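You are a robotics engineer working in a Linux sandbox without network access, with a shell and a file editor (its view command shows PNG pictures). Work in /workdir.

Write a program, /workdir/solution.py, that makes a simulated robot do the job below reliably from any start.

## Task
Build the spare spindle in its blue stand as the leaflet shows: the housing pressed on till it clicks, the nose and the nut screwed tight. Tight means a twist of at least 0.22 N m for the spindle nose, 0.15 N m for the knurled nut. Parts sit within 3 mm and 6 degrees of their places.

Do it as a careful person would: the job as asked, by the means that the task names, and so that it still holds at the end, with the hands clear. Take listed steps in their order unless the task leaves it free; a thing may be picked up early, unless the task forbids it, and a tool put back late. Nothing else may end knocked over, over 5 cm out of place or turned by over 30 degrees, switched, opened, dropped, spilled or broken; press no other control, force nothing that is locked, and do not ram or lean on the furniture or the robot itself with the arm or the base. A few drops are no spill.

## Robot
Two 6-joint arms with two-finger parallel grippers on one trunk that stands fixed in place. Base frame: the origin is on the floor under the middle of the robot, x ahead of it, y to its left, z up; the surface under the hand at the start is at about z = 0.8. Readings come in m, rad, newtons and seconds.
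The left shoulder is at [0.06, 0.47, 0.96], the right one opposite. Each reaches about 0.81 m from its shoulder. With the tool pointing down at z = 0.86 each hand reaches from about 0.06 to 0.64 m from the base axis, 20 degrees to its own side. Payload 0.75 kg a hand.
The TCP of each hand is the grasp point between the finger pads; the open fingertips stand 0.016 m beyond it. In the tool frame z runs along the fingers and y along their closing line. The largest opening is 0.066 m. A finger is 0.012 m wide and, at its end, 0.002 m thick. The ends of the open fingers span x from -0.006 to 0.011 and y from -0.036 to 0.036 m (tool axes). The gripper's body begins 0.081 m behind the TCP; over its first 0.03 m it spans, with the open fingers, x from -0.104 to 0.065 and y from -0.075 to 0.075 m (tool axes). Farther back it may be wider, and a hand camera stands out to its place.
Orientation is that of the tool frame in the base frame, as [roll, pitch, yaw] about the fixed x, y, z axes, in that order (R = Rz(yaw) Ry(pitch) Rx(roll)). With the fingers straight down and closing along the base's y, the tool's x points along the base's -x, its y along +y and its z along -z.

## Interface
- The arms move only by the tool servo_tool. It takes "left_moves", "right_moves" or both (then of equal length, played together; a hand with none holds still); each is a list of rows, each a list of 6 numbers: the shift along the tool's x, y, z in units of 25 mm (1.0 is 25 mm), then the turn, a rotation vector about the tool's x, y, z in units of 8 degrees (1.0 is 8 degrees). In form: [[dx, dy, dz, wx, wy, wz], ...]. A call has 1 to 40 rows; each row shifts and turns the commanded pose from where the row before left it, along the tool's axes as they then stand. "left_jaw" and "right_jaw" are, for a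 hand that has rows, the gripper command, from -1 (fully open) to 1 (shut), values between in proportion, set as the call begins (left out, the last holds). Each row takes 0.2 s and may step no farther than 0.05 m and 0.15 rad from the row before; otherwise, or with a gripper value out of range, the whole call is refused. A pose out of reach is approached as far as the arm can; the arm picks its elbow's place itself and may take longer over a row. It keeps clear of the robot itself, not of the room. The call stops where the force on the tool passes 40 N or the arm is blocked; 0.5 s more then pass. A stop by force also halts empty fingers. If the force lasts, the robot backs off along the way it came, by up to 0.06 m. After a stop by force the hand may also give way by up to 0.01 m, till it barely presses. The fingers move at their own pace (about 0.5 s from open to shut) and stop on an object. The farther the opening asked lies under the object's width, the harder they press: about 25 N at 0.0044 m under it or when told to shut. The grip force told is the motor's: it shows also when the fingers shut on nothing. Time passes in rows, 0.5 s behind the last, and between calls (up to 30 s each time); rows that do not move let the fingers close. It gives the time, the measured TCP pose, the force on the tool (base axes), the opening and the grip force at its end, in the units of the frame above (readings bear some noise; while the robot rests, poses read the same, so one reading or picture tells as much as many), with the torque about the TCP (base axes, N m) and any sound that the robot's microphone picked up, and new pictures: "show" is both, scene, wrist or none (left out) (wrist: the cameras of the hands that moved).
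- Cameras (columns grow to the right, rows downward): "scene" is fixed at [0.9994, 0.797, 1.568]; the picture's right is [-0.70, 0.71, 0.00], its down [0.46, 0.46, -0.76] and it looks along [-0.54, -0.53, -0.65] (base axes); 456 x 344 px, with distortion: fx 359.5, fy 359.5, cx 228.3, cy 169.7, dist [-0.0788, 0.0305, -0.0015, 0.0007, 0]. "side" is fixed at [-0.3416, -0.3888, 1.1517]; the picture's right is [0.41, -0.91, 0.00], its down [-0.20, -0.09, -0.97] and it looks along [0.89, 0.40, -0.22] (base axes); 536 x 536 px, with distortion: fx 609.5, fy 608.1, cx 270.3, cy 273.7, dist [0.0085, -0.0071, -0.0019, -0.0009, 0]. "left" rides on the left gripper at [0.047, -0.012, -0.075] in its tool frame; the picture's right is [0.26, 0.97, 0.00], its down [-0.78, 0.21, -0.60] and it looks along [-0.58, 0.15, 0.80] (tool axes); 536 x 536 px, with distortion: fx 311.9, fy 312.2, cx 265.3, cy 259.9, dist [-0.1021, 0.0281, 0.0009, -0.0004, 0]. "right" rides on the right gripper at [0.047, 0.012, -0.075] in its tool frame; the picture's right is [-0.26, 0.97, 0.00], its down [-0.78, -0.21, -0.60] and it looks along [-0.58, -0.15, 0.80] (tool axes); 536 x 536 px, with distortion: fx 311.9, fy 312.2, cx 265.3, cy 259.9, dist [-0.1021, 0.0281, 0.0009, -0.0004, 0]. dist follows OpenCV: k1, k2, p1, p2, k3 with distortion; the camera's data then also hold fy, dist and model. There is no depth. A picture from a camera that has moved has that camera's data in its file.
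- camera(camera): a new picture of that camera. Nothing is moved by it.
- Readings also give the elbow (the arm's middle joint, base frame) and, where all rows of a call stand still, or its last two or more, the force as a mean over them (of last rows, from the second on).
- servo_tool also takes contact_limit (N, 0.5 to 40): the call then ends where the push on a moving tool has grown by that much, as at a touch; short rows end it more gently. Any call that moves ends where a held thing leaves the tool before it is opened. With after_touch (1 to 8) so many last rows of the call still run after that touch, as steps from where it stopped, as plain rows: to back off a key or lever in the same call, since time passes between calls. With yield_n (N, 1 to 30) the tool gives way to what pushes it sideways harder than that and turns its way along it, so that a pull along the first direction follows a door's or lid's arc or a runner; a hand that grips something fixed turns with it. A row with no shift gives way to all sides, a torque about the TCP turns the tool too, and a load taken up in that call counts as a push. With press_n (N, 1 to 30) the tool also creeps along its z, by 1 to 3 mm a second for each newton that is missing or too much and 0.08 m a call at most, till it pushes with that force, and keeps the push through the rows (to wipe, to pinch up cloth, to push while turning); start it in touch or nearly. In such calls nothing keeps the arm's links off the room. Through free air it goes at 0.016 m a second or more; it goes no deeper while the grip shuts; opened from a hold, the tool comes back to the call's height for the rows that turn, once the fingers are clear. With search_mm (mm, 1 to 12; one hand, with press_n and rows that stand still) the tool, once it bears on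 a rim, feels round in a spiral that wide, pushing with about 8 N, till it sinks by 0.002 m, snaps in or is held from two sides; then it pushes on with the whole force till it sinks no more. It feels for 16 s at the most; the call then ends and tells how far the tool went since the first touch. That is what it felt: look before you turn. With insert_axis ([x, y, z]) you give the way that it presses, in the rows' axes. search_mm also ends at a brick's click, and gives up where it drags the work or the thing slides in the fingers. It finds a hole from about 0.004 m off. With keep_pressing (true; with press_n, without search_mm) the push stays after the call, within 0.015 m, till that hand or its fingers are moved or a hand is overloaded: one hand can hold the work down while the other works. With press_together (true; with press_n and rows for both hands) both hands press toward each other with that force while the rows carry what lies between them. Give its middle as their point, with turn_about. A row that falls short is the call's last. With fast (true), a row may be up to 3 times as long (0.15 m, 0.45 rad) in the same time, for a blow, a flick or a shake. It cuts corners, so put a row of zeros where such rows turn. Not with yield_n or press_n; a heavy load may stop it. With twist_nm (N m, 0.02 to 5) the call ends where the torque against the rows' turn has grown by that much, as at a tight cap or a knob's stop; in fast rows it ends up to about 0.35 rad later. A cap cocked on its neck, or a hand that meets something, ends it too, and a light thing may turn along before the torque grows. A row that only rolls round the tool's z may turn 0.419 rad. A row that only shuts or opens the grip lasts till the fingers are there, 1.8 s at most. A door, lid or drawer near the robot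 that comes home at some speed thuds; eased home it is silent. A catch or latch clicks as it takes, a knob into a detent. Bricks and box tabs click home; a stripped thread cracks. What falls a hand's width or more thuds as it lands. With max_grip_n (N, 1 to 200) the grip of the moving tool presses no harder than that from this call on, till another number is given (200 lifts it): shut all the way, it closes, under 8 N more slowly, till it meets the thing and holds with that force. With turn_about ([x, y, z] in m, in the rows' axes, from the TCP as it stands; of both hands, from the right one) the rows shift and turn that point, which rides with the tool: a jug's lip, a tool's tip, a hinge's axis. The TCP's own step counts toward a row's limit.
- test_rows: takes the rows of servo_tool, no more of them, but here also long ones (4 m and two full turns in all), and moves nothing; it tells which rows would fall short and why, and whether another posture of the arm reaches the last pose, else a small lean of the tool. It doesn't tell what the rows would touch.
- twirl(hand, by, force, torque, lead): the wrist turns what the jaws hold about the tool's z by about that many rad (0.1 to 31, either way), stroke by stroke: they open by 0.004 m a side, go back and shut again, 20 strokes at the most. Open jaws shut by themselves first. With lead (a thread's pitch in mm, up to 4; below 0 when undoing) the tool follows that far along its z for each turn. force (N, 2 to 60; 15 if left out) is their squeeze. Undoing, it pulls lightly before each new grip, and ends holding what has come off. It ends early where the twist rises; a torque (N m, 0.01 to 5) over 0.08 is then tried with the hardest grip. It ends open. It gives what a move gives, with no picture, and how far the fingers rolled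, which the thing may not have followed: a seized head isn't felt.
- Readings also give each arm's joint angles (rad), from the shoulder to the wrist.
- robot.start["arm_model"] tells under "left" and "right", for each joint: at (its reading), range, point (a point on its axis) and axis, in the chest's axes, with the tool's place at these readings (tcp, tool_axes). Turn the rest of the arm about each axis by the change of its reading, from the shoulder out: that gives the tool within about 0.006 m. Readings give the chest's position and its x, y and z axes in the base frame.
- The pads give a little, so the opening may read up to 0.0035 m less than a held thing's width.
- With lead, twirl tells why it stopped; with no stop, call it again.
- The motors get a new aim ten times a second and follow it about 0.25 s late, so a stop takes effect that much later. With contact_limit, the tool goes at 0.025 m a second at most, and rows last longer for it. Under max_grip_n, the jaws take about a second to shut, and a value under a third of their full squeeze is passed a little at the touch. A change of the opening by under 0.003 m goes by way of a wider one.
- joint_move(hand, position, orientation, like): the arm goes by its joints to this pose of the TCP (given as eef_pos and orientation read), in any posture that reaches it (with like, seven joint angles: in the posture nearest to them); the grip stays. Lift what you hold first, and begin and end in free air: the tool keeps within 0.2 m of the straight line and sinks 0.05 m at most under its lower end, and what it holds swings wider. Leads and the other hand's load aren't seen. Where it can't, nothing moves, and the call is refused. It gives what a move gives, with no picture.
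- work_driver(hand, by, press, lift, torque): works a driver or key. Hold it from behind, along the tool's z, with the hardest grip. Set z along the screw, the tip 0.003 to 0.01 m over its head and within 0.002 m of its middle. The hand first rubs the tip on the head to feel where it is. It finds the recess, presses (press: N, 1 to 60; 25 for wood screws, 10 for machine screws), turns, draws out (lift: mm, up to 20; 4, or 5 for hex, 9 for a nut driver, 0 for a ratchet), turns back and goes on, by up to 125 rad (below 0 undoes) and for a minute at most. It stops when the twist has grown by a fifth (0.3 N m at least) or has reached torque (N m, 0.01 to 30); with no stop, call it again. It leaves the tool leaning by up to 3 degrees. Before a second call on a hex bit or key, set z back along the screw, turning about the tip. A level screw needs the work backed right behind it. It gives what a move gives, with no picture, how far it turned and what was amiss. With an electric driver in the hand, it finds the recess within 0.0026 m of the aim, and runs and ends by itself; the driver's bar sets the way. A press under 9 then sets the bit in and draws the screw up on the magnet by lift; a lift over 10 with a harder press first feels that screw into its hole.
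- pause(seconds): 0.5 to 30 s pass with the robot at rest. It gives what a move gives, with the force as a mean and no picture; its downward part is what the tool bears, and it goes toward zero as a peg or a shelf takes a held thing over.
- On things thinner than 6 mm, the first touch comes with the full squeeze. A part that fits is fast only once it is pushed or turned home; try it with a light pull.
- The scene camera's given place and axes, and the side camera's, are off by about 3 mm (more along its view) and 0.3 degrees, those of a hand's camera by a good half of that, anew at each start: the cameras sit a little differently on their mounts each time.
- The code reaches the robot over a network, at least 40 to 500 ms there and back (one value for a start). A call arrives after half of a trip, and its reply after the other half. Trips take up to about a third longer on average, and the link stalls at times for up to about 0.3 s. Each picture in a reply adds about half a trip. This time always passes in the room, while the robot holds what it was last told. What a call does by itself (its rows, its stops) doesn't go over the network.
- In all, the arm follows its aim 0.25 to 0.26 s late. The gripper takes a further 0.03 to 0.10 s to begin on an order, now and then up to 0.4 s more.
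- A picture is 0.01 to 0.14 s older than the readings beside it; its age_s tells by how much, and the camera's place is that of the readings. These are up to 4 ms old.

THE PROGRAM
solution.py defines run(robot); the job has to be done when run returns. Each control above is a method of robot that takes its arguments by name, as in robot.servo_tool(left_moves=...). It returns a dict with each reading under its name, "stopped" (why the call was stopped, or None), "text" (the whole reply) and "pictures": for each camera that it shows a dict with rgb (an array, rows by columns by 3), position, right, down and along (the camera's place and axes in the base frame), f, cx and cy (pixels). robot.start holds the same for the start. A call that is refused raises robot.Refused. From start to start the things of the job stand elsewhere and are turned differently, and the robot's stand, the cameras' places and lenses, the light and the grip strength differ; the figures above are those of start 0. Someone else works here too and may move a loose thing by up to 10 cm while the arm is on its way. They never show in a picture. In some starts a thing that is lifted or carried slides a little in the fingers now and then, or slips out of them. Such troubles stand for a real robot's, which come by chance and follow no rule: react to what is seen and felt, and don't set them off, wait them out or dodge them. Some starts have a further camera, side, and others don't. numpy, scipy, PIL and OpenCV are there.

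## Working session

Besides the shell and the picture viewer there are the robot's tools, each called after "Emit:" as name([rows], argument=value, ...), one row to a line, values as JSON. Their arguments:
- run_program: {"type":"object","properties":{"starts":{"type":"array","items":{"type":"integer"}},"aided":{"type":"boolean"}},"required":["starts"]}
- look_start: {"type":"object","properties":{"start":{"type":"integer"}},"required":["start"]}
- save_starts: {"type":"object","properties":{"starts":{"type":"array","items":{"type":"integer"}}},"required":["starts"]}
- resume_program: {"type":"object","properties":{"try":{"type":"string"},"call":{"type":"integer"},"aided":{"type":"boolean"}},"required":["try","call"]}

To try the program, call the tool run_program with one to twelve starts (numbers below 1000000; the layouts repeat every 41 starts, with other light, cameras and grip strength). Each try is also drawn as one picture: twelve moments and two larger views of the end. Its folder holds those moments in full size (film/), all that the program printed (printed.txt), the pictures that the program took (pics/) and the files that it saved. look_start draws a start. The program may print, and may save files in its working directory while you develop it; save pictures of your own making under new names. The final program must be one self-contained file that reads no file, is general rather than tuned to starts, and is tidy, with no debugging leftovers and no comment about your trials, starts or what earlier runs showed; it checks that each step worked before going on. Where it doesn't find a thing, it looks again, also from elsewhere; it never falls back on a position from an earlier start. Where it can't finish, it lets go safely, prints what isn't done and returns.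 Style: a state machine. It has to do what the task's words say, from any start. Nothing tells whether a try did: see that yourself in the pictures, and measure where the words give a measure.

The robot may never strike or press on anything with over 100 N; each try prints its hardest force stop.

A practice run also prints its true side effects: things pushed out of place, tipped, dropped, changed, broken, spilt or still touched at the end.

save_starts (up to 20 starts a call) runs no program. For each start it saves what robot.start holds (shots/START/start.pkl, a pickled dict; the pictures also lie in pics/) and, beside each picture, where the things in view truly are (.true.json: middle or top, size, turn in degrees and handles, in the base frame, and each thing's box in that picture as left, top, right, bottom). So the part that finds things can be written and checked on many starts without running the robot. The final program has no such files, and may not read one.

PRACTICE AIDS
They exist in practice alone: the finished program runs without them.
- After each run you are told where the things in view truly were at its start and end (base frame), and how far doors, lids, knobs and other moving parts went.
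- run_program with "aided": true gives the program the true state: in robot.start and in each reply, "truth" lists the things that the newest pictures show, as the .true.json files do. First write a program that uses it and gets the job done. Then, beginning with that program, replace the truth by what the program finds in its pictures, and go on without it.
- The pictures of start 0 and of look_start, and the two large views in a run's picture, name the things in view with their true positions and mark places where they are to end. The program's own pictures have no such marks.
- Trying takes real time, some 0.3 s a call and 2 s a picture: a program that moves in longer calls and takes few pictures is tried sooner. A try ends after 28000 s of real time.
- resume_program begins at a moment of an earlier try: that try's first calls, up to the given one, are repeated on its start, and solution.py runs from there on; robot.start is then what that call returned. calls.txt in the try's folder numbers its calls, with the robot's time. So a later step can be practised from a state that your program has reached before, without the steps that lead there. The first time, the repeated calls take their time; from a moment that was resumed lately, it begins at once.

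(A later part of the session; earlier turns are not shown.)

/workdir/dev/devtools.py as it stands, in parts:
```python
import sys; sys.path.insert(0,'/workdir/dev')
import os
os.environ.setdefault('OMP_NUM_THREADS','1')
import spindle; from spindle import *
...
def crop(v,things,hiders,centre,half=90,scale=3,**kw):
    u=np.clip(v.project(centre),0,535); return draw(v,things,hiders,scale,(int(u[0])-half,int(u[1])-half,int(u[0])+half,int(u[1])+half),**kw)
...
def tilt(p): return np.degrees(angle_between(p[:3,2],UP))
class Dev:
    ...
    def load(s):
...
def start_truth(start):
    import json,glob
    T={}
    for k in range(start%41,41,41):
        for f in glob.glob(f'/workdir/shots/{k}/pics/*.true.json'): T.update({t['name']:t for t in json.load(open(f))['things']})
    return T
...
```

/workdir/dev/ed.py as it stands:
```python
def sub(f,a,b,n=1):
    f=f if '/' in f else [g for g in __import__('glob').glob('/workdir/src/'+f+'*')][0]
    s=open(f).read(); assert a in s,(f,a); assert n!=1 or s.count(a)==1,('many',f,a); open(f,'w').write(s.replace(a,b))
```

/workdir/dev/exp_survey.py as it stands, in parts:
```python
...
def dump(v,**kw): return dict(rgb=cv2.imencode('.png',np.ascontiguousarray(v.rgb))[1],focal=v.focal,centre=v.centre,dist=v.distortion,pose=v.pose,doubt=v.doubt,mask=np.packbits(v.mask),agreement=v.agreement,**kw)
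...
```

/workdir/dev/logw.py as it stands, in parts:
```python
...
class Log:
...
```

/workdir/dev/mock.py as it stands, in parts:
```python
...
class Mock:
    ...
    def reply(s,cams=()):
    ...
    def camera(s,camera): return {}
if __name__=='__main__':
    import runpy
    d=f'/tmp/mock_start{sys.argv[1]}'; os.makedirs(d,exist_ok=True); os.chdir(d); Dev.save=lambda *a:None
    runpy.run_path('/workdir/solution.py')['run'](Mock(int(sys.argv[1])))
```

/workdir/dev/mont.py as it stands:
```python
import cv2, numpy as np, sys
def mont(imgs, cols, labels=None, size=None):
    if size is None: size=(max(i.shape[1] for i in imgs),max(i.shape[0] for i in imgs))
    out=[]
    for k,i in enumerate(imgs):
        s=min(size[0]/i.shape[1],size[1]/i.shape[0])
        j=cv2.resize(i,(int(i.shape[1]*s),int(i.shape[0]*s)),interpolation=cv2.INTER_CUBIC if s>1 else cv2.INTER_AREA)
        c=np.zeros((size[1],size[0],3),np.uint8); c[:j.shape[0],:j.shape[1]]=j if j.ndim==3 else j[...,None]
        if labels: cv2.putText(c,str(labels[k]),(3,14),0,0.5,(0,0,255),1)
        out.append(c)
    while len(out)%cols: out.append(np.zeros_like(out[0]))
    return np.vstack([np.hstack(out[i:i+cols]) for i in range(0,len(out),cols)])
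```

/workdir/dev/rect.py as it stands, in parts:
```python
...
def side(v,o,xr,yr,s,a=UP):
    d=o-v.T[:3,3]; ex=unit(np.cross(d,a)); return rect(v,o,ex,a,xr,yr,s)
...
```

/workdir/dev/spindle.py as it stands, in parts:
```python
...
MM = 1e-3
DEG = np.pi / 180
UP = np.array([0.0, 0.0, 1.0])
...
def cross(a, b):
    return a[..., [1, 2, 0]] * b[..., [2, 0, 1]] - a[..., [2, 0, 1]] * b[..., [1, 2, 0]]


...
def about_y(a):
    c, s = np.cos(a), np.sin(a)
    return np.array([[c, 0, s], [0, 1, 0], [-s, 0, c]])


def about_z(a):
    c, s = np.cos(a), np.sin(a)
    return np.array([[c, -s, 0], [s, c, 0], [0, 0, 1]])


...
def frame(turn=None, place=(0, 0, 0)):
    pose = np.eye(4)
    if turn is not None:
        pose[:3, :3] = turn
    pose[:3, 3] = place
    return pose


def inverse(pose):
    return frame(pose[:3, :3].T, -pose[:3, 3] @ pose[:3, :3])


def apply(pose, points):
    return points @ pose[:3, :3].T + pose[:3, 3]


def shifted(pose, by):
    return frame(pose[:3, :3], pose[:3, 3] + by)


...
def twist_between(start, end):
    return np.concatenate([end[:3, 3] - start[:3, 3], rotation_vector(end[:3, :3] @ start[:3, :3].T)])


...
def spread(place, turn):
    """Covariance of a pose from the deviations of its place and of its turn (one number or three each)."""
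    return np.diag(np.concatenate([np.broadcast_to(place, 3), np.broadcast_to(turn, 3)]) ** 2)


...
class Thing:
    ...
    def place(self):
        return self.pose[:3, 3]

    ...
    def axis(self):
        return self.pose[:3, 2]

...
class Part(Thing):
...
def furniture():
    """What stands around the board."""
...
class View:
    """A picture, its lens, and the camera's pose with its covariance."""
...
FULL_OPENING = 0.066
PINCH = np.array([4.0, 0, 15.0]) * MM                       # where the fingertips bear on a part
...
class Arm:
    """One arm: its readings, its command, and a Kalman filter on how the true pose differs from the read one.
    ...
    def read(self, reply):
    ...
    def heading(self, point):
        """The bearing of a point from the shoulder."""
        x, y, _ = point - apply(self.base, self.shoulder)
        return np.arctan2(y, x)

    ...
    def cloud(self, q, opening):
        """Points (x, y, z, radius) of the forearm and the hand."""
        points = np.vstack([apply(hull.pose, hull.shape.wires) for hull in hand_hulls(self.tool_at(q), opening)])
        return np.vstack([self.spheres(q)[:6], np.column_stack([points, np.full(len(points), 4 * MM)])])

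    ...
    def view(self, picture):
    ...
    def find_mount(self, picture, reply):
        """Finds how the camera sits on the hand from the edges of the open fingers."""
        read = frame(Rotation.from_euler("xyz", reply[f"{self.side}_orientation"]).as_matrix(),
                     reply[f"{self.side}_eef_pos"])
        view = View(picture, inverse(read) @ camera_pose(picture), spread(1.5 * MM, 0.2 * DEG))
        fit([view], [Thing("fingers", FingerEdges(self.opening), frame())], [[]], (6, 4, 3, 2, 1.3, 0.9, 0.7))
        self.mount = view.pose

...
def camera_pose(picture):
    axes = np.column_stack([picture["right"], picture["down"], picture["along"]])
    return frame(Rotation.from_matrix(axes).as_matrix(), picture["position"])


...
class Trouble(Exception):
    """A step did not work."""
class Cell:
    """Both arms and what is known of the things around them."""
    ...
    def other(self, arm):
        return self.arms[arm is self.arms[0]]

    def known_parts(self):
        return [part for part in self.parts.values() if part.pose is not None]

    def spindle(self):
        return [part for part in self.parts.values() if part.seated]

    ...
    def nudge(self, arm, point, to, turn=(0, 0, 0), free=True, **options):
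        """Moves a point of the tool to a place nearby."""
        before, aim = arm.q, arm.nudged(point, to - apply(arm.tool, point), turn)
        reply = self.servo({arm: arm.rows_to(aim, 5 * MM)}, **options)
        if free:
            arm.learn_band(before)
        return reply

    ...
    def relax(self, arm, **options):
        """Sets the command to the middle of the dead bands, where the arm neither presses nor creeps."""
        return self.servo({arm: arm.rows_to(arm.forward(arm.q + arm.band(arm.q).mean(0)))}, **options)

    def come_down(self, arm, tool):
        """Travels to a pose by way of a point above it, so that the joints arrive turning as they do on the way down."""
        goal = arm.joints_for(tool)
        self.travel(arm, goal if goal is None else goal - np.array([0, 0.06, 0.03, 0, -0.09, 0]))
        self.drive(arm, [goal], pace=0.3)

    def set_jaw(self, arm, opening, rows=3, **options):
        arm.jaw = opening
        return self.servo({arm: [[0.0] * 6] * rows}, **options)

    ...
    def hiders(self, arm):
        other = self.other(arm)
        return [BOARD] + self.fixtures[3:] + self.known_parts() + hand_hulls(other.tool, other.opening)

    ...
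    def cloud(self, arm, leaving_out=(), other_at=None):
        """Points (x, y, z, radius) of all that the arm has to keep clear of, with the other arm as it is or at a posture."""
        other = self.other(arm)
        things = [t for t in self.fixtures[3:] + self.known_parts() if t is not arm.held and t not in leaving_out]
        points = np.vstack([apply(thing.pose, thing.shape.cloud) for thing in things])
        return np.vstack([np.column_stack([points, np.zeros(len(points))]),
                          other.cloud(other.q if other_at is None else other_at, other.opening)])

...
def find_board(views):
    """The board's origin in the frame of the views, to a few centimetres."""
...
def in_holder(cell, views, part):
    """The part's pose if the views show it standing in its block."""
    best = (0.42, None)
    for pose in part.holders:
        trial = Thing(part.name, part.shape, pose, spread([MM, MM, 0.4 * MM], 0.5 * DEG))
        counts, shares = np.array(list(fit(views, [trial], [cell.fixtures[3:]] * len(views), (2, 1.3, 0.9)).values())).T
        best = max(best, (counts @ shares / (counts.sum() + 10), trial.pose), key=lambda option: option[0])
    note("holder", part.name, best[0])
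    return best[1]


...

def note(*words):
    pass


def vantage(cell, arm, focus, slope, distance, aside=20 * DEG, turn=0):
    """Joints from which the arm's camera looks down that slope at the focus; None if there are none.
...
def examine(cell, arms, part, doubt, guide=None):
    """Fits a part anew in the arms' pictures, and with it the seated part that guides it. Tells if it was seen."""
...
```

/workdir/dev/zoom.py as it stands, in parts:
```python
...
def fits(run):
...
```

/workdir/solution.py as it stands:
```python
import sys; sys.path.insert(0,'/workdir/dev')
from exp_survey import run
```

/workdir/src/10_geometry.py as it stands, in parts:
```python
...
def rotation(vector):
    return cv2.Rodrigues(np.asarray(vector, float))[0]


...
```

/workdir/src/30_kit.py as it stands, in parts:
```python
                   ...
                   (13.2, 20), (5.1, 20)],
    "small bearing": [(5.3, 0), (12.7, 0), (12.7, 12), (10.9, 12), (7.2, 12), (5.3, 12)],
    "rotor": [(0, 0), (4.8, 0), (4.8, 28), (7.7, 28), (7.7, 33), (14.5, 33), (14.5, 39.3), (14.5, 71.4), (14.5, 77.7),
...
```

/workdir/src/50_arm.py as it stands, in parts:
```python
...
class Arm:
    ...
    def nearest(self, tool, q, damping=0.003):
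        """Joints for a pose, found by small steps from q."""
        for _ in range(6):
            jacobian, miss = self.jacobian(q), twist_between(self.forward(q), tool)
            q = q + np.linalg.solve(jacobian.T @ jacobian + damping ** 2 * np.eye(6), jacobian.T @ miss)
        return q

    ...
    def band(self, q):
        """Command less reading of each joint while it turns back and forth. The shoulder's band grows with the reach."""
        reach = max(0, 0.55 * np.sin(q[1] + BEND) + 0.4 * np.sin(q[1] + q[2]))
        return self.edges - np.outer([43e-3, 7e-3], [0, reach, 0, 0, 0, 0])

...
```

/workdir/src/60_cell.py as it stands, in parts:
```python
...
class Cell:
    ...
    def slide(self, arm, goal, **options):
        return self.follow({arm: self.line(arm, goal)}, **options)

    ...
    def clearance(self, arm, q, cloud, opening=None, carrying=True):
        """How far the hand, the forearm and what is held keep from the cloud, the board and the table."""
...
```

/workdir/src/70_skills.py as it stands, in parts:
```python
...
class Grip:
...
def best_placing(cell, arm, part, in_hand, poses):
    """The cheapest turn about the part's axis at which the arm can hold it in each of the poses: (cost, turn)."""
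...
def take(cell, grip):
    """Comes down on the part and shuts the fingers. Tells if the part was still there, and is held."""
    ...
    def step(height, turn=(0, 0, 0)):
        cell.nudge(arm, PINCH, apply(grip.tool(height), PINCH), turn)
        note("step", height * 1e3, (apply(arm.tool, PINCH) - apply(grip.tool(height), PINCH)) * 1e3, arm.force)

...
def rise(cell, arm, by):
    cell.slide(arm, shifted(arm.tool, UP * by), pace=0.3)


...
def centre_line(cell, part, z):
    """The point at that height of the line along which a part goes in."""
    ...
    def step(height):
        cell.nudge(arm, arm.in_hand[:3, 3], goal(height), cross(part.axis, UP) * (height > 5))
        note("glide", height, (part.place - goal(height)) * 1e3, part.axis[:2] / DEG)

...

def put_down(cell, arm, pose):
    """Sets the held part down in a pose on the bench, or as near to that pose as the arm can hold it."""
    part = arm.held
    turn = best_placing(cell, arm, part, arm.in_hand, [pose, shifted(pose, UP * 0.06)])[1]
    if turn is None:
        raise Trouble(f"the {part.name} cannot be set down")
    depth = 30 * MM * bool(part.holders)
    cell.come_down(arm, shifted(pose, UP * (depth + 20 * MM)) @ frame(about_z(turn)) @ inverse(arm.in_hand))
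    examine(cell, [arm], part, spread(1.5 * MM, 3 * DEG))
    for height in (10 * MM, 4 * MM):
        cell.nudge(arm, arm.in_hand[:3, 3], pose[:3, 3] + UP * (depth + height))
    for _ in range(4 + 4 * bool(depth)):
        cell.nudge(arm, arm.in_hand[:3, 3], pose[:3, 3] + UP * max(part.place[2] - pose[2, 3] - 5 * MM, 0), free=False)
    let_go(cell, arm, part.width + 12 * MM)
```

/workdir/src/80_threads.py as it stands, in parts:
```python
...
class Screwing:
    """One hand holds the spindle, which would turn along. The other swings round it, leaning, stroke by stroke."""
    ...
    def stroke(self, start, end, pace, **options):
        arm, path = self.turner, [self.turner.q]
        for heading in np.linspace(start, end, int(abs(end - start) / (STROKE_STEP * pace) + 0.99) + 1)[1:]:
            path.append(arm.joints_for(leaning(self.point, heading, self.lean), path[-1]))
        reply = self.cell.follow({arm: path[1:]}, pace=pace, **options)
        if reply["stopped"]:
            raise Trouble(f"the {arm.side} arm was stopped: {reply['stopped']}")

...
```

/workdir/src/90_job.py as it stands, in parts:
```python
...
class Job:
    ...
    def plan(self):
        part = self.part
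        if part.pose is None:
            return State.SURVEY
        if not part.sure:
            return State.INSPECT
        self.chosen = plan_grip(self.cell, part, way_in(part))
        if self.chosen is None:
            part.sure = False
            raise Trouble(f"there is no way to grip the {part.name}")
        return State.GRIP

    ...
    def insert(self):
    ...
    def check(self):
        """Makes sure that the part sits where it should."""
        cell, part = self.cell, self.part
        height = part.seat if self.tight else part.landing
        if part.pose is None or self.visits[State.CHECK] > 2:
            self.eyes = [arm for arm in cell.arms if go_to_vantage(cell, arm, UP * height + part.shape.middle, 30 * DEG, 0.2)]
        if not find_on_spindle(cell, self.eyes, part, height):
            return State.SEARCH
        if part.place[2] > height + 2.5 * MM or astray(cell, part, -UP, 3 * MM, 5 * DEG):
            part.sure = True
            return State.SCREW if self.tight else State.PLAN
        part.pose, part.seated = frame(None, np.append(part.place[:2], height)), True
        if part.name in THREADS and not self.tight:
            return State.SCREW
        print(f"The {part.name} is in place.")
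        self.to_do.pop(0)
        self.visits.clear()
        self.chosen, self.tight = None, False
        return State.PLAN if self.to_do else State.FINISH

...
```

```bash
cd /workdir; python - <<'EOF'
import sys; sys.path.insert(0,'/workdir/dev')
from ed import sub
s=open('src/70_skills.py').read()
s=s[:s.index('def put_down')]+'''def find_on_spindle(cell, eyes, part, height):
    """Fits a part on the spindle, at the height where it belongs or else higher up. Tells if it was seen."""
    for z in np.arange(height, part.entry + 4 * MM, 7 * MM) if eyes else ():
        part.pose = frame(None, centre_line(cell, part, z))
        if examine(cell, eyes, part, spread([MM, MM, 1.5 * MM], 1.5 * DEG)):
            return True
    part.pose = None
    return False


def resting_poses(cell, arm, part):
    """Poses in which a part can rest on free spots of the mat: upright unless it is slender, or else lying."""
    spots = np.mgrid[-0.09:0.1:0.015, -0.25:0.26:0.015, 0:1].reshape(3, -1).T
    room = cdist(spots[:, :2], cell.cloud(arm, other_at=cell.other(arm).parked)[:, :2]).min(1) - part.shape.reach
    spots = spots[np.argsort(np.linalg.norm(spots - (-0.04, 0.1 * arm.sign, 0), axis=1) - 10 * np.minimum(room, 0.04))[:12:3]]
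    upright = [frame(None, spot) for spot in spots if not part.holders]
    turns = [about_z(heading) @ about_y(np.pi / 2) for heading in arm.heading(spots[0]) + np.array([180, 135, 225, 90, 270, 0]) * DEG]
    return upright + [frame(turn, spot + UP * part.shape.radius - turn @ part.shape.middle) for spot in spots for turn in turns]


def put_down(cell, arm):
    """Sets the held part down on the mat."""
    part = arm.held
    for pose in resting_poses(cell, arm, part):
        turn = best_placing(cell, arm, part, arm.in_hand, [pose, shifted(pose, UP * 0.06)])[1]
        if turn is not None:
            break
    else:
        raise Trouble(f"the {part.name} cannot be set down")
    cell.come_down(arm, shifted(pose, UP * 20 * MM) @ frame(about_z(turn)) @ inverse(arm.in_hand))
    examine(cell, [arm], part, spread(1.5 * MM, 3 * DEG))
    for height in (10 * MM, 4 * MM, MM, -MM):
        cell.nudge(arm, arm.in_hand[:3, 3], pose[:3, 3] + UP * height, cross(part.axis, pose[:3, 2]) * (height > MM), height > 0)
    cell.relax(arm)
    arm.held = None
    cell.set_jaw(arm, min(part.width + 12 * MM, FULL_OPENING))
    rise(cell, arm, 60 * MM)
'''
open('src/70_skills.py','w').write(s)
sub('90','''        if part.pose is None or self.visits[State.CHECK] > 2:
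''','''        if part.pose is None:
''')
sub('90','''            return State.SEARCH
        if part.place[2] > height''','''            return State.CHECK if self.visits[State.CHECK] == 1 else State.SEARCH
        if part.place[2] > height''')
EOF
cat > build.py <<'EOF'
import glob,sys,re
src='\n\n'.join(open(f).read() for f in sorted(glob.glob('/workdir/src/[0-9]*.py')))
open('/workdir/dev/spindle.py','w').write(src)
clean=re.sub(r'(?m)^ +note\(.*\n','',src.replace('def note(*words):\n    pass\n\n\n',''))
compile(clean,'x','exec'); assert 'note(' not in clean
open('/workdir/dev/clean.py','w').write(clean)
if sys.argv[1:]==['final']: open('/workdir/solution.py','w').write(clean)
if sys.argv[1:]==['dev']: open('/workdir/solution.py','w').write("import sys; sys.path.insert(0,'/workdir/dev')\nfrom full import run\n")
print(len(clean.splitlines()),'lines')
EOF
cat > dev/full.py <<'EOF'
"""runs the job with notes, pictures and checkpoints"""
import sys; sys.path.insert(0,'/workdir/dev')
from devtools import *
import glob, traceback
class Full:
    def __init__(s,robot):
        s.robot=Log(robot); s.robot.last=robot.start; s.f=open('notes.txt','w'); s.k=0; s.name=os.path.basename(os.getcwd()); s.start=int(s.name.split('start')[1].split('_')[0]); s.n0=0
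        spindle.note=s.note; os.makedirs('my',exist_ok=True); os.makedirs('ck',exist_ok=True); s.t0=time.time(); s.fits=open('fits.pkl','wb'); s.job=None
    def p(s,*a): print(f'[{s.robot.n+s.n0}]',*a,file=s.f,flush=True)
    def note(s,what,*a):
        c=s.job.cell
        if what=='measure':
            views,things,support=a; s.k+=1; fr=sys._getframe(2); names=[]
            while fr.f_code.co_name!='step' or 'state' not in fr.f_locals: names.append(fr.f_code.co_name); fr=fr.f_back
            who='<'.join(n for n in names if n not in('calibrate','examine','look') and n[0]!='<')
            part=things[0] if things else None
            if things:
                shown=list(things)
                cv2.imwrite(f'my/{s.k:03d}_{names[-1]}.jpg',np.hstack([crop(v,shown,c.hiders(arm),(things[-1] if 'screw' in names else part).middle,134,2,spacing=6) for arm,v in views.items()]))
            pickle.dump(dict(n=s.robot.n,k=s.k,who=who,things=[t.name for t in things],views={a_.side:(v.pose,v.doubt,v.agreement,np.packbits(v.mask),a_.tool,a_.opening) for a_,v in views.items()},poses={t.name:t.pose for t in c.known_parts()}),s.fits); s.fits.flush()
            sh=' '.join(f'{t.name.split()[-1]}:{n}/{w:.2f}' for (v,t),(n,w) in support.items() if n and (t in things[:2] or t.name=='stand'))
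            cam=' '.join(f'{arm.side[0]}:{v.agreement:.2f},{np.linalg.norm(twist_between(v.expected,v.pose)[:3])*1e3:.1f}mm' for arm,v in views.items())
            x=''
            if part and 'screw' not in names:
                x=f'{(part.place*1e3).round(1)} tilt {(part.axis[:2]*57.3).round(1)}'
                for arm in c.arms:
                    if arm.held is part: G=arm.in_hand; x+=f' inhand {((apply(G,UP*part.grip)-PINCH)*1e3).round(1)} lean {np.degrees(np.arctan2(-G[0,2],-G[2,2])):.0f}'
                if len(things)>1: x+=f' guide {(things[1].place*1e3).round(1)} {(things[1].axis[:2]*57.3).round(1)}'
            s.p(f'#{s.k}',who,x,sh,cam)
        elif what=='state':
            j=s.job; t=s.robot.last['time_s']
            s.p('==',a[0],j.part.name if j.to_do else '',f't={t:.0f} real={time.time()-s.t0:.0f} cpu={time.process_time():.0f}')
            r=c.robot; c.robot=None; ov,vw=j.overviews,j.views; j.overviews,j.views=[],[]; j.visits[State[a[0]]]-=1
            pickle.dump((j,a[0],s.robot.n+s.n0),open(f'ck/{s.robot.n+s.n0}_{t:.1f}_{a[0]}.pkl','wb')); c.robot=r; j.overviews,j.views=ov,vw; j.visits[State[a[0]]]+=1
        elif a and isinstance(a[0],Arm):
            arm=a[0]; s.p(what,arm.side,f'open {arm.opening*1e3:.1f}','pinch',(apply(arm.tool,PINCH)*1e3).round(1),'F',arm.force,*a[1:])
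        else: s.p(what,*[x.round(1) if isinstance(x,np.ndarray) and what!='screwing' else x for x in a])
def run(robot):
    d=Full(robot)
    cfg=eval(open('/workdir/dev/cfg.txt').read()) if os.path.exists('/workdir/dev/cfg.txt') else {}
    if robot.start['time_s']>0.5:
        job,name,d.n0=pickle.load(open(cfg['resume'],'rb')); job.cell.robot=d.robot; state=State[name]; job.cell.furniture=furniture()
        print('resumed',name,[np.abs(Arm(a.side,robot.start).q-a.q).max().round(4) for a in job.cell.arms]); job.cell.take(robot.start)
        for n,p in job.cell.parts.items(): p.__dict__.update({k:v for k,v in Part(n).__dict__.items() if k not in('pose','doubt','sure','seated')})
    else: job,state=Job(d.robot),State.WAKE
    d.job=job; spindle.print=lambda *a:(d.p('PRINT',*a),print(*a) if 'in place' not in a[0] else 0)
    try:
        while state is not State.DONE:
            state=job.step(state)
            if job.to_do and (job.part.name==cfg.get('stop') or time.time()-d.t0>cfg.get('limit',6000)): break
    except Exception: traceback.print_exc(limit=-4,file=sys.stdout); d.p(traceback.format_exc())
    print('left:',len(job.to_do),'sim',round(d.robot.last['time_s']),'real',round(time.time()-d.t0),'calls',d.robot.n)
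EOF
python build.py dev; cat > dev/t46.py <<'EOF'
from devtools import *
class R: pass
for s in range(41):
    r=R(); r.start=pickle.load(open(f'/workdir/shots/{s}/start.pkl','rb')); c=Cell(r); T=start_truth(s); S=np.r_[T['spindle build stand']['centre'][:2],0.81]
    for a in c.arms: a.find_mount(r.start['pictures'][a.side],r.start)
    V=[a.view(r.start['pictures'][a.side]) for a in c.arms]; p=r.start['pictures']['scene']; sc=[View(p,camera_pose(p))]
    print(s,*[((find_board(v)-S)[:2]*1e3).round().astype(int) for v in (V,sc,V+sc)],end=' | ' if s%3<2 else '\n')
EOF
cd dev; python t46.py
```

```text
2070 lines
0 [ 5 30] [-5  0] [-5 10] | 1 [ 15 -10] [-15  10] [5 0] | 2 [-5 20] [-5  0] [-5  0]
3 [ 25 -10] [-15 -10] [  5 -10] | 4 [-5 10] [-5 10] [-5 10] | 5 [5 0] [-5 10] [5 0]
6 [  5 -10] [-5  0] [5 0] | 7 [5 0] [15 10] [5 0] | 8 [15 10] [ 15 -10] [15  0]
9 [ 5 20] [  5 -10] [ 5 10] | 10 [ 15 -10] [15 10] [15  0] | 11 [25  0] [5 0] [5 0]
12 [  5 -30] [-15 -10] [ -5 -20] | 13 [ 5 10] [ -5 -10] [ -5 -10] | 14 [15 10] [5 0] [5 0]
15 [ 5 10] [ -5 -10] [5 0] | 16 [  5 -10] [-5  0] [-5  0] | 17 [ -5 -20] [-5  0] [ -5 -10]
18 [25  0] [15  0] [25  0] | 19 [15  0] [-5  0] [-5  0] | 20 [5 0] [ -5 -10] [  5 -10]
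21 [ -5 -10] [-5  0] [-5  0] | 22 [  5 -10] [-5 10] [-5  0] | 23 [ 5 10] [-5  0] [ 5 10]
24 [35  0] [-15  10] [-5  0] | 25 [5 0] [ 15 -10] [5 0] | 26 [-5 10] [15  0] [ 5 10]
27 [15  0] [-15 -20] [15  0] | 28 [ -5 -30] [-5  0] [-5  0] | 29 [15 10] [ -5 -20] [ 5 10]
30 [  5 -10] [ -5 -10] [ -5 -10] | 31 [-5  0] [ 5 20] [-5 10] | 32 [ 5 10] [5 0] [5 0]
33 [ 5 10] [ 5 10] [ 5 10] | 34 [15  0] [15 20] [15  0] | 35 [5 0] [ -5 -40] [ -5 -10]
36 [ 15 -10] [ -5 -20] [ -5 -10] | 37 [15 30] [-5  0] [ 5 20] | 38 [5 0] [15 20] [ 5 10]
39 [ 5 10] [15  0] [ 5 10] | 40 [15  0] [-5  0] [-5  0] | 
```

```bash
cd /workdir; python - <<'EOF'
import sys; sys.path.insert(0,'/workdir/dev')
from ed import sub
sub('90','''        start = self.cell.robot.start
        for arm in self.cell.arms:
            arm.find_mount(start["pictures"][arm.side], start)
            self.overviews.append(arm.view(start["pictures"][arm.side]))
''','''        start = self.cell.robot.start
        pictures = start["pictures"]
        self.overviews = [View(pictures["scene"], camera_pose(pictures["scene"]))]
        for arm in self.cell.arms:
            arm.find_mount(pictures[arm.side], start)
            self.overviews.append(arm.view(pictures[arm.side]))
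''')
sub('90','''        """Finds the board roughly: first in the hands' pictures, and if that led nowhere in those of the fixed camera."""
        if self.visits[State.LOCATE] > 1:
            picture = self.cell.robot.camera(camera="scene")["pictures"]["scene"]
            self.overviews = [View(picture, camera_pose(picture))] + self.overviews * (self.visits[State.LOCATE] > 2)
        origin = find_board(self.overviews)
''','''        """Finds the board roughly: with all cameras, and if that led nowhere with the fixed one or the hands' alone."""
        origin = find_board([self.overviews, self.overviews[:1], self.overviews[1:]][self.visits[State.LOCATE] - 1])
''')
EOF
python build.py dev; cat > dev/dry.py <<'EOF'
"""the whole job with perfect sight on a kinematic stand-in"""
from mock import *
def true_pose(t,p,S,k=0):
    m=np.array(t['centre'])-S; tl=t['tilt']*DEG
    if t['tilt']<3: return frame(None,m-p.shape.middle)
    if t['tilt']>80: h=np.pi if p.name=='small bearing' else (t['yaw']+90*k)*DEG
    else:
        d=[(abs(m[0]+0.125),np.pi),(abs(m[0]-0.135),0),(abs(m[1]-0.28),np.pi/2),(abs(m[1]+0.28),-np.pi/2)]; h=min(d)[1]
    R=about_z(h)@about_y(tl); return frame(R,m-R@p.shape.middle)
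class Dry(Mock):
    def servo_tool(s,show=None,**kw):
        n=max(len(kw.get(h+'_moves',[])) for h in s.arms); c=s.job.cell
        for i in range(n):
            for h,a in s.arms.items():
                rows=kw.get(h+'_moves',[])
                if not rows: continue
                assert len(rows)<=40; r=rows[i]; k=3 if kw.get('fast') else 1
                assert np.linalg.norm(r[:3])<=2*k and np.linalg.norm(r[3:])*8*DEG<=0.15*k,r
                a.aim=a.aim@frame(rotation(np.array(r[3:])*8*DEG),np.array(r[:3])*0.025); a.cmd=a.nearest(a.aim,getattr(a,'cmd',a.q)); lo,hi=a.band(a.q); a.q=np.clip(a.q,a.cmd-hi,a.cmd-lo)
                if s.watch and s.state.name not in('WAKE','SCREW','INSERT') and np.any(r):
                    arm=c.arms[h=='right']; g=c.clearance(arm,a.q,c.cloud(arm,[s.job.part] if s.state.name in('GRIP','RELEASE') else []),arm.jaw if arm.jaw else None,s.state.name not in('LIFT','ALIGN'))
                    if g<0.0005: s.close[s.state.name,s.job.part.name]=min(s.close.get((s.state.name,s.job.part.name),1e9),round(g*1e3,1))
        for h,a in s.arms.items():
            if h+'_jaw' in kw:
                a.jaw=(1-kw[h+'_jaw'])/2*0.066; arm=c.arms[h=='right']
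                if a.jaw==0: a.jaw=s.job.part.width if s.state.name!='SCREW' or arm is s.screwing.turner else 0.052 if 'nose' in s.job.part.name else 0.0144
        dt=0.7+0.2*n; s.t+=dt; s.gripping+=dt*any(a.jaw==0 for a in c.arms); s.calls+=1
        return s.reply([h for h in s.arms if h+'_moves' in kw] if show else ())
def dry(start,k=0,verbose=False,watch=True):
    r=Dry(start); r.close={}; r.gripping=0; r.calls=0; r.watch=watch; T=start_truth(start); S=np.r_[T['spindle build stand']['centre'][:2],0.81]; out=[]
    spindle.find_board=lambda v:S
    def sight(cell,arm): cell.pictures(arm); arm.calibrated=True; return 1
    def spot(cell,views,parts,least=0):
        for p in parts: p.pose=true_pose(T[p.name],p,S,k); p.sure=p.axis[2]>0.995
        if len(views)<(2 if len(parts)==1 else 12): out.append(f'views:{len(views)}')
    def examine(cell,arms,part,doubt,guide=None):
        cell.pictures(*arms)
        if guide and len(arms)<2: out.append('oneeye:'+part.name)
        return True
    def lower(cell,arm): cell.slide(arm,shifted(arm.tool,UP*(arm.held.landing-arm.held.place[2])))
    def turn(self): self.stroke(self.first,self.last,1.5); self.stroke(self.last,self.first,2.5); return 1
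    def note(what,*a):
        if verbose: print(what,*a)
        if what=='plan' and (a[1]>4 or not 25<a[3]<60): out.append(f'{a[0]}:{a[1:]}')
        if what=='screwing': r.screwing=sys._getframe(1).f_locals['self']; out.append(f'{a[0][0]}{a[1]:.0f}/{a[2]-a[3]:.0f}/{np.degrees(np.arccos(-a[4][2])):.0f}')
    spindle.sight,spindle.spot,spindle.examine,spindle.lower,spindle.note=sight,spot,examine,lower,note; spindle.press_till_click=lambda *a:True
    Screwing.turn=turn; Screwing.look=lambda *a:None; spindle.print=lambda t:out.append(r.job.part.name+' '+t) if ':' in t else 0
    job=r.job=Job(r); r.state=State.WAKE; t=time.process_time(); cpu={}
    try:
        while r.state is not State.DONE:
            t1=time.process_time(); n=r.state.name; r.state=job.step(r.state); cpu[n]=cpu.get(n,0)+time.process_time()-t1
    except Exception:
        import traceback; out.append(traceback.format_exc(limit=-3))
    if verbose: print({k:round(v) for k,v in cpu.items()})
    return f'{start}: left {len(job.to_do)} sim {r.t:.0f} grip {r.gripping:.0f} cpu {time.process_time()-t:.0f} '+' '.join(dict.fromkeys(out))+' '+str(r.close)
if __name__=='__main__':
    from multiprocessing import Pool
    if len(sys.argv)==2: print(dry(int(sys.argv[1]),0,True,False))
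    else:
        for l in Pool(2).imap(dry,[int(a) for a in sys.argv[1:]] or range(41)): print(l,flush=True)
EOF
cd dev; python dry.py 0 | grep -v "^step\|^glide" | tail -50
```

```text
2069 lines
there <spindle.Arm object at 0x7fe7df309a70>
state CHECK
state PLAN
plan dust ring 1.84 right 28 0.0422
state GRIP
gripped <spindle.Arm object at 0x7fe7df309a70>
state LIFT
state ALIGN
state INSERT
state RELEASE
state CHECK
state PLAN
plan brass collet 0.55 left 42 0.025800000000000003
state GRIP
gripped <spindle.Arm object at 0x7fe7f3c69e50>
state LIFT
state ALIGN
state INSERT
state RELEASE
state CHECK
state PLAN
plan long trimming burr 0.74 right 28 0.0208
state GRIP
gripped <spindle.Arm object at 0x7fe7df309a70>
state LIFT
state ALIGN
state INSERT
state RELEASE
state CHECK
state PLAN
plan knurled nut 0.6 left 42 0.0392
state GRIP
gripped <spindle.Arm object at 0x7fe7f3c69e50>
state LIFT
state ALIGN
state INSERT
state RELEASE
state CHECK
state SCREW
screwing right 17.0 113.93561384258174 8.935613842581748 [ 0.34 -0.94  0.  ]
hold <spindle.Arm object at 0x7fe7f3c69e50>
hold <spindle.Arm object at 0x7fe7f3c69e50>
hold <spindle.Arm object at 0x7fe7f3c69e50>
hold <spindle.Arm object at 0x7fe7f3c69e50>
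hold <spindle.Arm object at 0x7fe7f3c69e50>
there <spindle.Arm object at 0x7fe7df309a70>
state CHECK
state FINISH
{'WAKE': 1, 'LOCATE': 0, 'SURVEY': 4, 'PLAN': 10, 'GRIP': 13, 'LIFT': 2, 'ALIGN': 17, 'INSERT': 2, 'RELEASE': 4, 'CHECK': 0, 'INSPECT': 1, 'SCREW': 48, 'RECOVER': 0, 'FINISH': 0}
0: left 0 sim 859 grip 381 cpu 102 r17/120/80 spindle nose SCREW: the left arm has no clear way r17/105/90 {}
```

```bash
cd /workdir/dev; cat > t47.py <<'EOF'
from dry import *
import traceback
old=Cell.travel
def travel(self,arm,goal):
    t=time.process_time()
    try: old(self,arm,goal)
    except Trouble:
        traceback.print_stack(limit=4); cl=self.cloud(arm); print(arm.q,goal,self.clearance(arm,arm.q,cl),self.clearance(arm,goal,cl),arm.opening,arm.jaw); raise
    finally:
        if time.process_time()-t>1.5: print('slow',sys._getframe(1).f_code.co_name,sys._getframe(2).f_code.co_name,arm.side,round(time.process_time()-t,1))
Cell.travel=travel
print(dry(int(sys.argv[1]),0,False,False))
EOF
python t47.py 0
```

```text
[-0.98  0.04  1.73  0.02  0.58 -0.03] [-0.79  0.53  2.05 -2.59  0.9   2.85] 0.05 0.006180964518017782 0.045 0.066
slow steady screw left 19.1
slow steady screw left 5.9
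slow park leave left 3.3
0: left 0 sim 859 grip 381 cpu 105 r17/120/80 spindle nose SCREW: the left arm has no clear way r17/105/90 {}  File "/workdir/dev/spindle.py", line 1897, in step
    return getattr(self, state.name.lower())()
  File "/workdir/dev/spindle.py", line 2036, in screw
    screwing.steady()
  File "/workdir/dev/spindle.py", line 1790, in steady
    cell.travel(arm, arm.joints_for(backed_off(self.hold, 25 * MM)))
  File "/workdir/dev/t47.py", line 8, in travel
    traceback.print_stack(limit=4); cl=self.cloud(arm); print(arm.q,goal,self.clearance(arm,arm.q,cl),self.clearance(arm,goal,cl),arm.opening,arm.jaw); raise
```

```bash
cd /workdir; python - <<'EOF'
import sys; sys.path.insert(0,'/workdir/dev')
from ed import sub
sub('60','''        fresh = [end + by * np.array([0, -1, 0.15, 0, 0.85, 0]) for end in ends for by in (0.12, 0.3, 0.6)]
''','''        fresh = [end + by * np.array([0, -1, 0.15, 0, 0.85 * np.cos(end[3]), 0]) for end in ends for by in (0.12, 0.3, 0.6)]
        fresh += [np.array([waist, -0.5, 1.6, *end[3:]]) for end in ends if abs(end[3]) > 1 for waist in (end[0], arm.parked[0])]
''')
sub('60','arm.opening if opening is None else opening','opening or max(arm.opening, arm.jaw)')
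EOF
python build.py dev; cd dev; python t47.py 0 & python t47.py 3; wait; python -c "
import pickle;s=pickle.load(open('/workdir/shots/0/start.pkl','rb'));print([j['range'] for j in s['arm_model']['left']['joints']] if 'joints' in s['arm_model']['left'] else s['arm_model']['left'])"
```

```text
2070 lines
slow come_down take right 5.8
slow steady screw right 7.6
slow park leave right 2.9
slow come_down take right 1.9
3: left 0 sim 903 grip 397 cpu 88 l38/98/90 knurled nut:(np.float64(5.16), 'right', 58, np.float64(0.0392)) l46/90/90 {}
slow steady screw left 6.3
slow park leave left 4.2
slow steady screw left 1.6
slow park leave right 1.8
0: left 0 sim 845 grip 382 cpu 92 r17/120/80 r17/105/90 {}
{'at': [1.05662, 0.30735, 0.00017, 1.1678, 0.00035, 1.6797, 1.0561], 'range': [[-3.05433, 3.05433], [-1.81514, 1.22173], [0.0, 0.0], [0.03491, 3.10669], [-3.05433, 3.05433], [-1.8326, 2.19911], [-3.05433, 3.05433]], 'point': [[0.06, 0.47, -0.048], [0.06, 0.47, 0.0], [0.06, 0.47, 0.0], [0.1325, 0.3416, 0.2679], [0.2304, 0.1682, 0.287], [0.2794, 0.0815, 0.2966], [0.2787, 0.0827, 0.1919]], 'axis': [[0.0, 0.0, -1.0], [0.8707, 0.4918, 0.0], [0.0, 0.0, 0.0], [0.8707, 0.4918, 0.0], [-0.4895, 0.8667, -0.0956], [0.8707, 0.4917, -0.0003], [0.0068, -0.0114, 0.9999]], 'slides': [False, False, False, False, False, False, False], 'tcp': [0.2781, 0.0838, 0.0969], 'tool_axes': [[-1.0, -0.0002, 0.006], [-0.0001, 0.9999, 0.0114], [-0.006, 0.0114, -0.9999]]}
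```

```bash
cd /workdir/dev; cat > t42.py <<'EOF'
import sys; sys.path.insert(0,'/workdir/dev')
from exp_survey import *
import glob
class R: pass
def one(s,kinds=('survey',)):
    d=f'/workdir/runs/039_start{s}'; r=R(); r.start=pickle.load(open(f'/workdir/shots/{s%41}/start.pkl','rb')); c=Cell(r); T=start_truth(s); S=np.r_[T['spindle build stand']['centre'][:2],0.81]
    V=[v for v in map(undump,pickle.load(open(d+'/views.pkl','rb'))) if v.info['kind'] in kinds and v.agreement>0.55]
    F={}; H=[]
    def note(w,*a):
        if w=='spotted': F[a[0]]=a[1]
        elif a[1]>0.42 or a[0] in HOLDERS: H.append(f'{a[0][:4]} {a[1]:.2f}')
    spindle.note=note; t=time.process_time()
    P=list(c.parts.values()); spot(c,V,P); out=[f'{s} views {len(V)} {time.process_time()-t:.0f}s']+[h for h in H if h[:4] in('roto','long')]
    for p in P:
        m=np.array(T[p.name]['centre'])-S
        if p.pose is None: out.append(f'{p.name[-4:]}:NONE'); continue
        e=np.linalg.norm(p.middle-m)*1e3; dt=tilt(p.pose)-T[p.name]['tilt']
        out.append(f"{p.name[:2]+p.name[-3:]}:{F.get(p.name,0):.1f}"+(f" !{e:.0f}mm,{tilt(p.pose):.0f}v{T[p.name]['tilt']}" if e>2.5 or abs(dt)>4 else ''))
    return ' '.join(out)
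if __name__=='__main__':
    from multiprocessing import Pool
    for l in Pool(2).imap(one,[int(a) for a in sys.argv[1:]] or (45,51,54,58,59,61,65,69,72,75,76,79)): print(l,flush=True)
EOF
python t42.py 45 51 54 59 61 65 69 75 2>&1 | tail -12
```

```text
45 views 8 22s roto 0.72 long 0.74 rever:1.8 ring:NONE rotor:0.0 moing:1.7 cofan:2.0 laing:1.9 spose:1.8 duing:2.1 brlet:1.3 lourr:0.0  nut:NONE
51 views 8 26s roto 0.76 long 0.73 rever:1.9 sming:2.0 rotor:0.0 moing:1.7 cofan:1.9 laing:1.9 spose:1.8 duing:2.1 brlet:1.2 lourr:0.0 knnut:1.7
54 views 8 27s roto 0.76 long 0.76 rever:2.1 sming:1.7 rotor:0.0 moing:1.8 cofan:2.1 laing:1.9 spose:1.8 duing:1.9 llet:NONE lourr:0.0 knnut:1.6
59 views 8 26s roto 0.74 long 0.76 rever:1.9 ring:NONE rotor:0.0 moing:1.7 cofan:1.7 laing:2.0 spose:1.9 duing:2.1 brlet:1.6 lourr:0.0 knnut:1.7
61 views 8 26s roto 0.76 long 0.75 rever:1.8 sming:2.1 rotor:0.0 moing:1.8 cofan:1.8 laing:1.9 spose:1.9 duing:2.2 brlet:1.4 lourr:0.0 knnut:1.4
65 views 3 14s roto 0.71 long 0.62 rever:1.9 ring:NONE rotor:0.0 moing:1.6 cofan:1.7 ring:NONE spose:0.9 !23mm,24v12 ring:NONE llet:NONE lourr:0.0 knnut:1.4
69 views 4 18s roto 0.77 long 0.66 rever:2.0 sming:1.2 rotor:0.0 moing:1.8 cofan:1.9 laing:1.6 nose:NONE duing:1.4 llet:NONE lourr:0.0 knnut:1.0 !27mm,90v90
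75 views 8 27s roto 0.76 long 0.74 rever:1.9 sming:1.9 rotor:0.0 moing:1.8 cofan:1.6 laing:2.1 spose:1.8 duing:1.7 brlet:1.3 lourr:0.0 knnut:1.4
```

```bash
cd /workdir; sed -i 's/    best = (0.42, None)/    best = (0.5, None)/' src/66*; python build.py dev; cat solution.py; mkdir -p /tmp/dry; cp dev/*.py /tmp/dry/; cd /tmp/dry; sed -i "s#/workdir/dev'#/tmp/dry'#" *.py; sed -i 's/Pool(2)/Pool(1)/' dry.py; (nice -n 19 python dry.py 4 9 13 20 21 24 31 11 1 10 34 2 15 17 18 22 27 28 38 > /tmp/dry/out.txt 2>&1 &)
```

```text
2070 lines
import sys; sys.path.insert(0,'/workdir/dev')
from full import run
```

Emit:
run_program(starts=[82,85,86,92])

```text
start 82: the program ran to its end; ended at 1278 s after 468 calls; force stops 0; side effects: none; picture: runs/040_start82/film.png
truly, at the start (base frame, m): rear cover middle [0.349, 0.209, 0.823], turned -38.0 degrees; small bearing middle [0.26, -0.135, 0.811], turned -45.0 degrees; rotor middle [0.475, 0.215, 0.89], turned -90.0 degrees; cooling fan middle [0.248, 0.063, 0.805], turned 162.0 degrees; large bearing middle [0.347, -0.319, 0.806], turned 153.0 degrees; dust ring middle [0.425, -0.192, 0.814], turned 3.0 degrees; brass collet middle [0.311, -0.212, 0.819], turned 135.0 degrees; long trimming burr middle [0.485, -0.23, 0.835], turned -90.0 degrees; motor housing middle [0.355, 0.106, 0.847], turned 146.0 degrees; spindle nose middle [0.46, -0.135, 0.828], turned -90.0 degrees; knurled nut middle [0.371, -0.15, 0.821], turned -117.0 degrees; spindle build stand middle [0.395, -0.01, 0.826], turned -90.0 degrees; spindle kit board middle [0.4, -0.01, 0.82], turned -90.0 degrees; toggle clamp lever middle [0.629, -0.097, 0.917], turned to -0.0 degrees (shut 0.0, open 62.0)
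truly, at the end (base frame, m): rear cover middle [0.418, 0.089, 0.836], turned 139.0 degrees; small bearing middle [0.426, 0.099, 0.836], turned 138.0 degrees; rotor middle [0.464, 0.141, 0.837], turned 138.0 degrees; cooling fan middle [0.474, 0.152, 0.837], turned 139.0 degrees; large bearing middle [0.482, 0.161, 0.838], turned -44.0 degrees; dust ring middle [0.427, -0.191, 0.814], turned 3.0 degrees; brass collet middle [0.313, -0.211, 0.819], turned 135.0 degrees; long trimming burr middle [0.487, -0.229, 0.835], turned -90.0 degrees; motor housing middle [0.446, 0.121, 0.837], turned 136.0 degrees; spindle nose middle [0.477, 0.156, 0.838], turned 141.0 degrees; knurled nut middle [0.373, -0.149, 0.821], turned -117.0 degrees; spindle build stand middle [0.397, -0.008, 0.826], turned -90.0 degrees; spindle leaflet middle [0.396, 0.548, 0.933], turned -97.0 degrees; spindle kit board middle [0.402, -0.009, 0.82], turned -90.0 degrees
truly, parts that move: toggle clamp lever turns from 0 (shut) to 62 (open) degrees: -0 at the start, -0 to -0 on the way, -0 at the end; toggle clamp arm turns from -1 (shut) to 100 (open) degrees: 0 at the start, 0 to 0 on the way, 0 at the end
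SCREW: the left hand lost the spindle nose
SCREW: the left hand lost the spindle nose
SCREW: the left arm was stopped: stopped in row 21 (right hand): the held thing left the tool; the commanded pose is now the measured one
SCREW: the right hand did not get hold of the motor housing
left: 5 sim 1278 real 2236 calls 468

start 85: the program ran to its end; ended at 1291 s after 482 calls; force stops 0; side effects: none; picture: runs/040_start85/film.png
truly, at the start (base frame, m): rear cover middle [0.431, 0.057, 0.823], turned 17.0 degrees; small bearing middle [0.396, -0.098, 0.806], turned -24.0 degrees; rotor middle [0.625, 0.265, 0.89], turned -90.0 degrees; cooling fan middle [0.463, 0.189, 0.815], turned -93.0 degrees; large bearing middle [0.398, 0.127, 0.806], turned 169.0 degrees; dust ring middle [0.476, -0.187, 0.814], turned 135.0 degrees; brass collet middle [0.45, -0.084, 0.819], turned -160.0 degrees; long trimming burr middle [0.635, -0.18, 0.835], turned -90.0 degrees; motor housing middle [0.43, 0.296, 0.847], turned -85.0 degrees; spindle nose middle [0.564, -0.085, 0.828], turned -70.0 degrees; knurled nut middle [0.524, -0.267, 0.811], turned 142.0 degrees; spindle build stand middle [0.545, 0.04, 0.826], turned -90.0 degrees; spindle kit board middle [0.55, 0.04, 0.82], turned -90.0 degrees
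truly, at the end (base frame, m): rear cover middle [0.548, 0.041, 0.848], turned 0.0 degrees; small bearing middle [0.548, 0.041, 0.861], turned -159.0 degrees; rotor middle [0.548, 0.041, 0.917], turned -176.0 degrees; cooling fan middle [0.548, 0.041, 0.932], turned -8.0 degrees; large bearing middle [0.548, 0.041, 0.943], turned -91.0 degrees; dust ring middle [0.478, -0.186, 0.814], turned 135.0 degrees; brass collet middle [0.452, -0.083, 0.819], turned -160.0 degrees; long trimming burr middle [0.637, -0.18, 0.835], turned -90.0 degrees; motor housing middle [0.548, 0.041, 0.892], turned 93.0 degrees; spindle nose middle [0.548, 0.041, 0.937], turned -161.0 degrees; knurled nut middle [0.524, -0.267, 0.811], turned 142.0 degrees
truly, parts that move: toggle clamp lever turns from 0 (shut) to 62 (open) degrees: -0 at the start, -0 to -0 on the way, -0 at the end; toggle clamp arm turns from -1 (shut) to 100 (open) degrees: 0 at the start, 0 to 0 on the way, 0 at the end
SCREW: the left hand lost the spindle nose
SCREW: the left hand lost the spindle nose
SCREW: the left hand lost the spindle nose
SCREW: the left hand lost the spindle nose
left: 5 sim 1291 real 2251 calls 482

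start 86: the program ran to its end; ended at 960 s after 244 calls; force stops 0; side effects: none; picture: runs/040_start86/film.png
truly, at the start (base frame, m): rear cover middle [0.277, 0.139, 0.823], turned -131.0 degrees; small bearing middle [0.257, -0.118, 0.813], turned -89.0 degrees; rotor middle [0.475, 0.115, 0.89], turned -90.0 degrees; cooling fan middle [0.323, 0.027, 0.815], turned -81.0 degrees; large bearing middle [0.386, -0.42, 0.806], turned -132.0 degrees; dust ring middle [0.357, -0.193, 0.814], turned 98.0 degrees; brass collet middle [0.452, -0.397, 0.809], turned 12.0 degrees; long trimming burr middle [0.485, -0.33, 0.835], turned -90.0 degrees; motor housing middle [0.411, 0.009, 0.847], turned -26.0 degrees; spindle nose middle [0.259, -0.379, 0.824], turned -151.0 degrees; knurled nut middle [0.244, -0.311, 0.811], turned 18.0 degrees; spindle build stand middle [0.395, -0.11, 0.826], turned -90.0 degrees; spindle kit board middle [0.4, -0.11, 0.82], turned -90.0 degrees; toggle clamp lever middle [0.629, -0.197, 0.917], turned to -0.0 degrees (shut 0.0, open 62.0); carbon offcut middle [0.715, -0.379, 0.911], turned -90.0 degrees; black router burr middle [0.69, 0.081, 0.85], turned 0.0 degrees
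truly, at the end (base frame, m): rear cover middle [0.395, -0.11, 0.848], turned -151.0 degrees; small bearing middle [0.257, -0.118, 0.813], turned -89.0 degrees; rotor middle [0.475, 0.115, 0.89], turned -90.0 degrees; cooling fan middle [0.323, 0.027, 0.815], turned -81.0 degrees; large bearing middle [0.386, -0.42, 0.806], turned -132.0 degrees; dust ring middle [0.357, -0.193, 0.814], turned 98.0 degrees; brass collet middle [0.452, -0.397, 0.809], turned 12.0 degrees; long trimming burr middle [0.485, -0.33, 0.835], turned -90.0 degrees; motor housing middle [0.411, 0.009, 0.847], turned -26.0 degrees; spindle nose middle [0.259, -0.379, 0.824], turned -151.0 degrees; knurled nut middle [0.244, -0.311, 0.811], turned 18.0 degrees; spindle leaflet middle [0.395, 0.427, 0.933], turned -88.0 degrees; spindle build stand middle [0.395, -0.11, 0.826], turned -90.0 degrees; spindle kit board middle [0.4, -0.11, 0.82], turned -90.0 degrees
truly, parts that move: toggle clamp lever turns from 0 (shut) to 62 (open) degrees: -0 at the start, -0 to -0 on the way, -0 at the end; toggle clamp arm turns from -1 (shut) to 100 (open) degrees: 0 at the start, 0 to 0 on the way, 0 at the end
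left: 10 sim 960 real 1272 calls 244

start 92: the program ran to its end; ended at 1090 s after 425 calls; force stops 0; side effects: none; picture: runs/040_start92/film.png
truly, at the start (base frame, m): rear cover middle [0.286, 0.184, 0.823], turned 167.0 degrees; small bearing middle [0.323, -0.098, 0.816], turned 61.0 degrees; rotor middle [0.475, 0.215, 0.89], turned -90.0 degrees; cooling fan middle [0.292, 0.28, 0.812], turned -78.0 degrees; large bearing middle [0.392, -0.176, 0.816], turned -75.0 degrees; dust ring middle [0.288, -0.245, 0.814], turned -23.0 degrees; brass collet middle [0.314, -0.353, 0.806], turned -19.0 degrees; long trimming burr middle [0.485, -0.23, 0.835], turned -90.0 degrees; motor housing middle [0.397, 0.151, 0.847], turned 101.0 degrees; spindle nose middle [0.403, -0.317, 0.823], turned 141.0 degrees; knurled nut middle [0.28, -0.05, 0.821], turned 30.0 degrees; spindle build stand middle [0.395, -0.01, 0.826], turned -90.0 degrees; spindle kit board middle [0.4, -0.01, 0.82], turned -90.0 degrees; toggle clamp lever middle [0.629, -0.097, 0.917], turned to -0.0 degrees (shut 0.0, open 62.0)
truly, at the end (base frame, m): rear cover middle [0.383, -0.07, 0.869], turned -149.0 degrees; small bearing middle [0.387, -0.087, 0.862], turned -1.0 degrees; rotor middle [0.398, -0.139, 0.843], turned -167.0 degrees; cooling fan middle [0.402, -0.154, 0.837], turned -161.0 degrees; large bearing middle [0.404, -0.164, 0.833], turned 40.0 degrees; dust ring middle [0.288, -0.245, 0.814], turned -23.0 degrees; brass collet middle [0.314, -0.353, 0.806], turned -19.0 degrees; long trimming burr middle [0.485, -0.23, 0.835], turned -90.0 degrees; motor housing middle [0.393, -0.115, 0.851], turned -45.0 degrees; spindle nose middle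 [0.402, -0.158, 0.836], turned 135.0 degrees; knurled nut middle [0.28, -0.05, 0.821], turned 30.0 degrees; spindle leaflet middle [0.406, 0.533, 0.933], turned -91.0 degrees; spindle build stand middle [0.396, -0.01, 0.826], turned -90.0 degrees; spindle kit board middle [0.4, -0.01, 0.82], turned -90.0 degrees
truly, parts that move: toggle clamp lever turns from 0 (shut) to 62 (open) degrees: -0 at the start, -0 to -0 on the way, -0 at the end; toggle clamp arm turns from -1 (shut) to 100 (open) degrees: 0 at the start, 0 to 0 on the way, 0 at the end
SCREW: the right arm was stopped: stopped in row 15 (right hand): the held thing left the tool; the commanded pose is now the measured one
SCREW: the left hand did not get hold of the motor housing
SCREW: the left hand did not get hold of the motor housing
SCREW: the left hand did not get hold of the motor housing
left: 5 sim 1090 real 1611 calls 425
```

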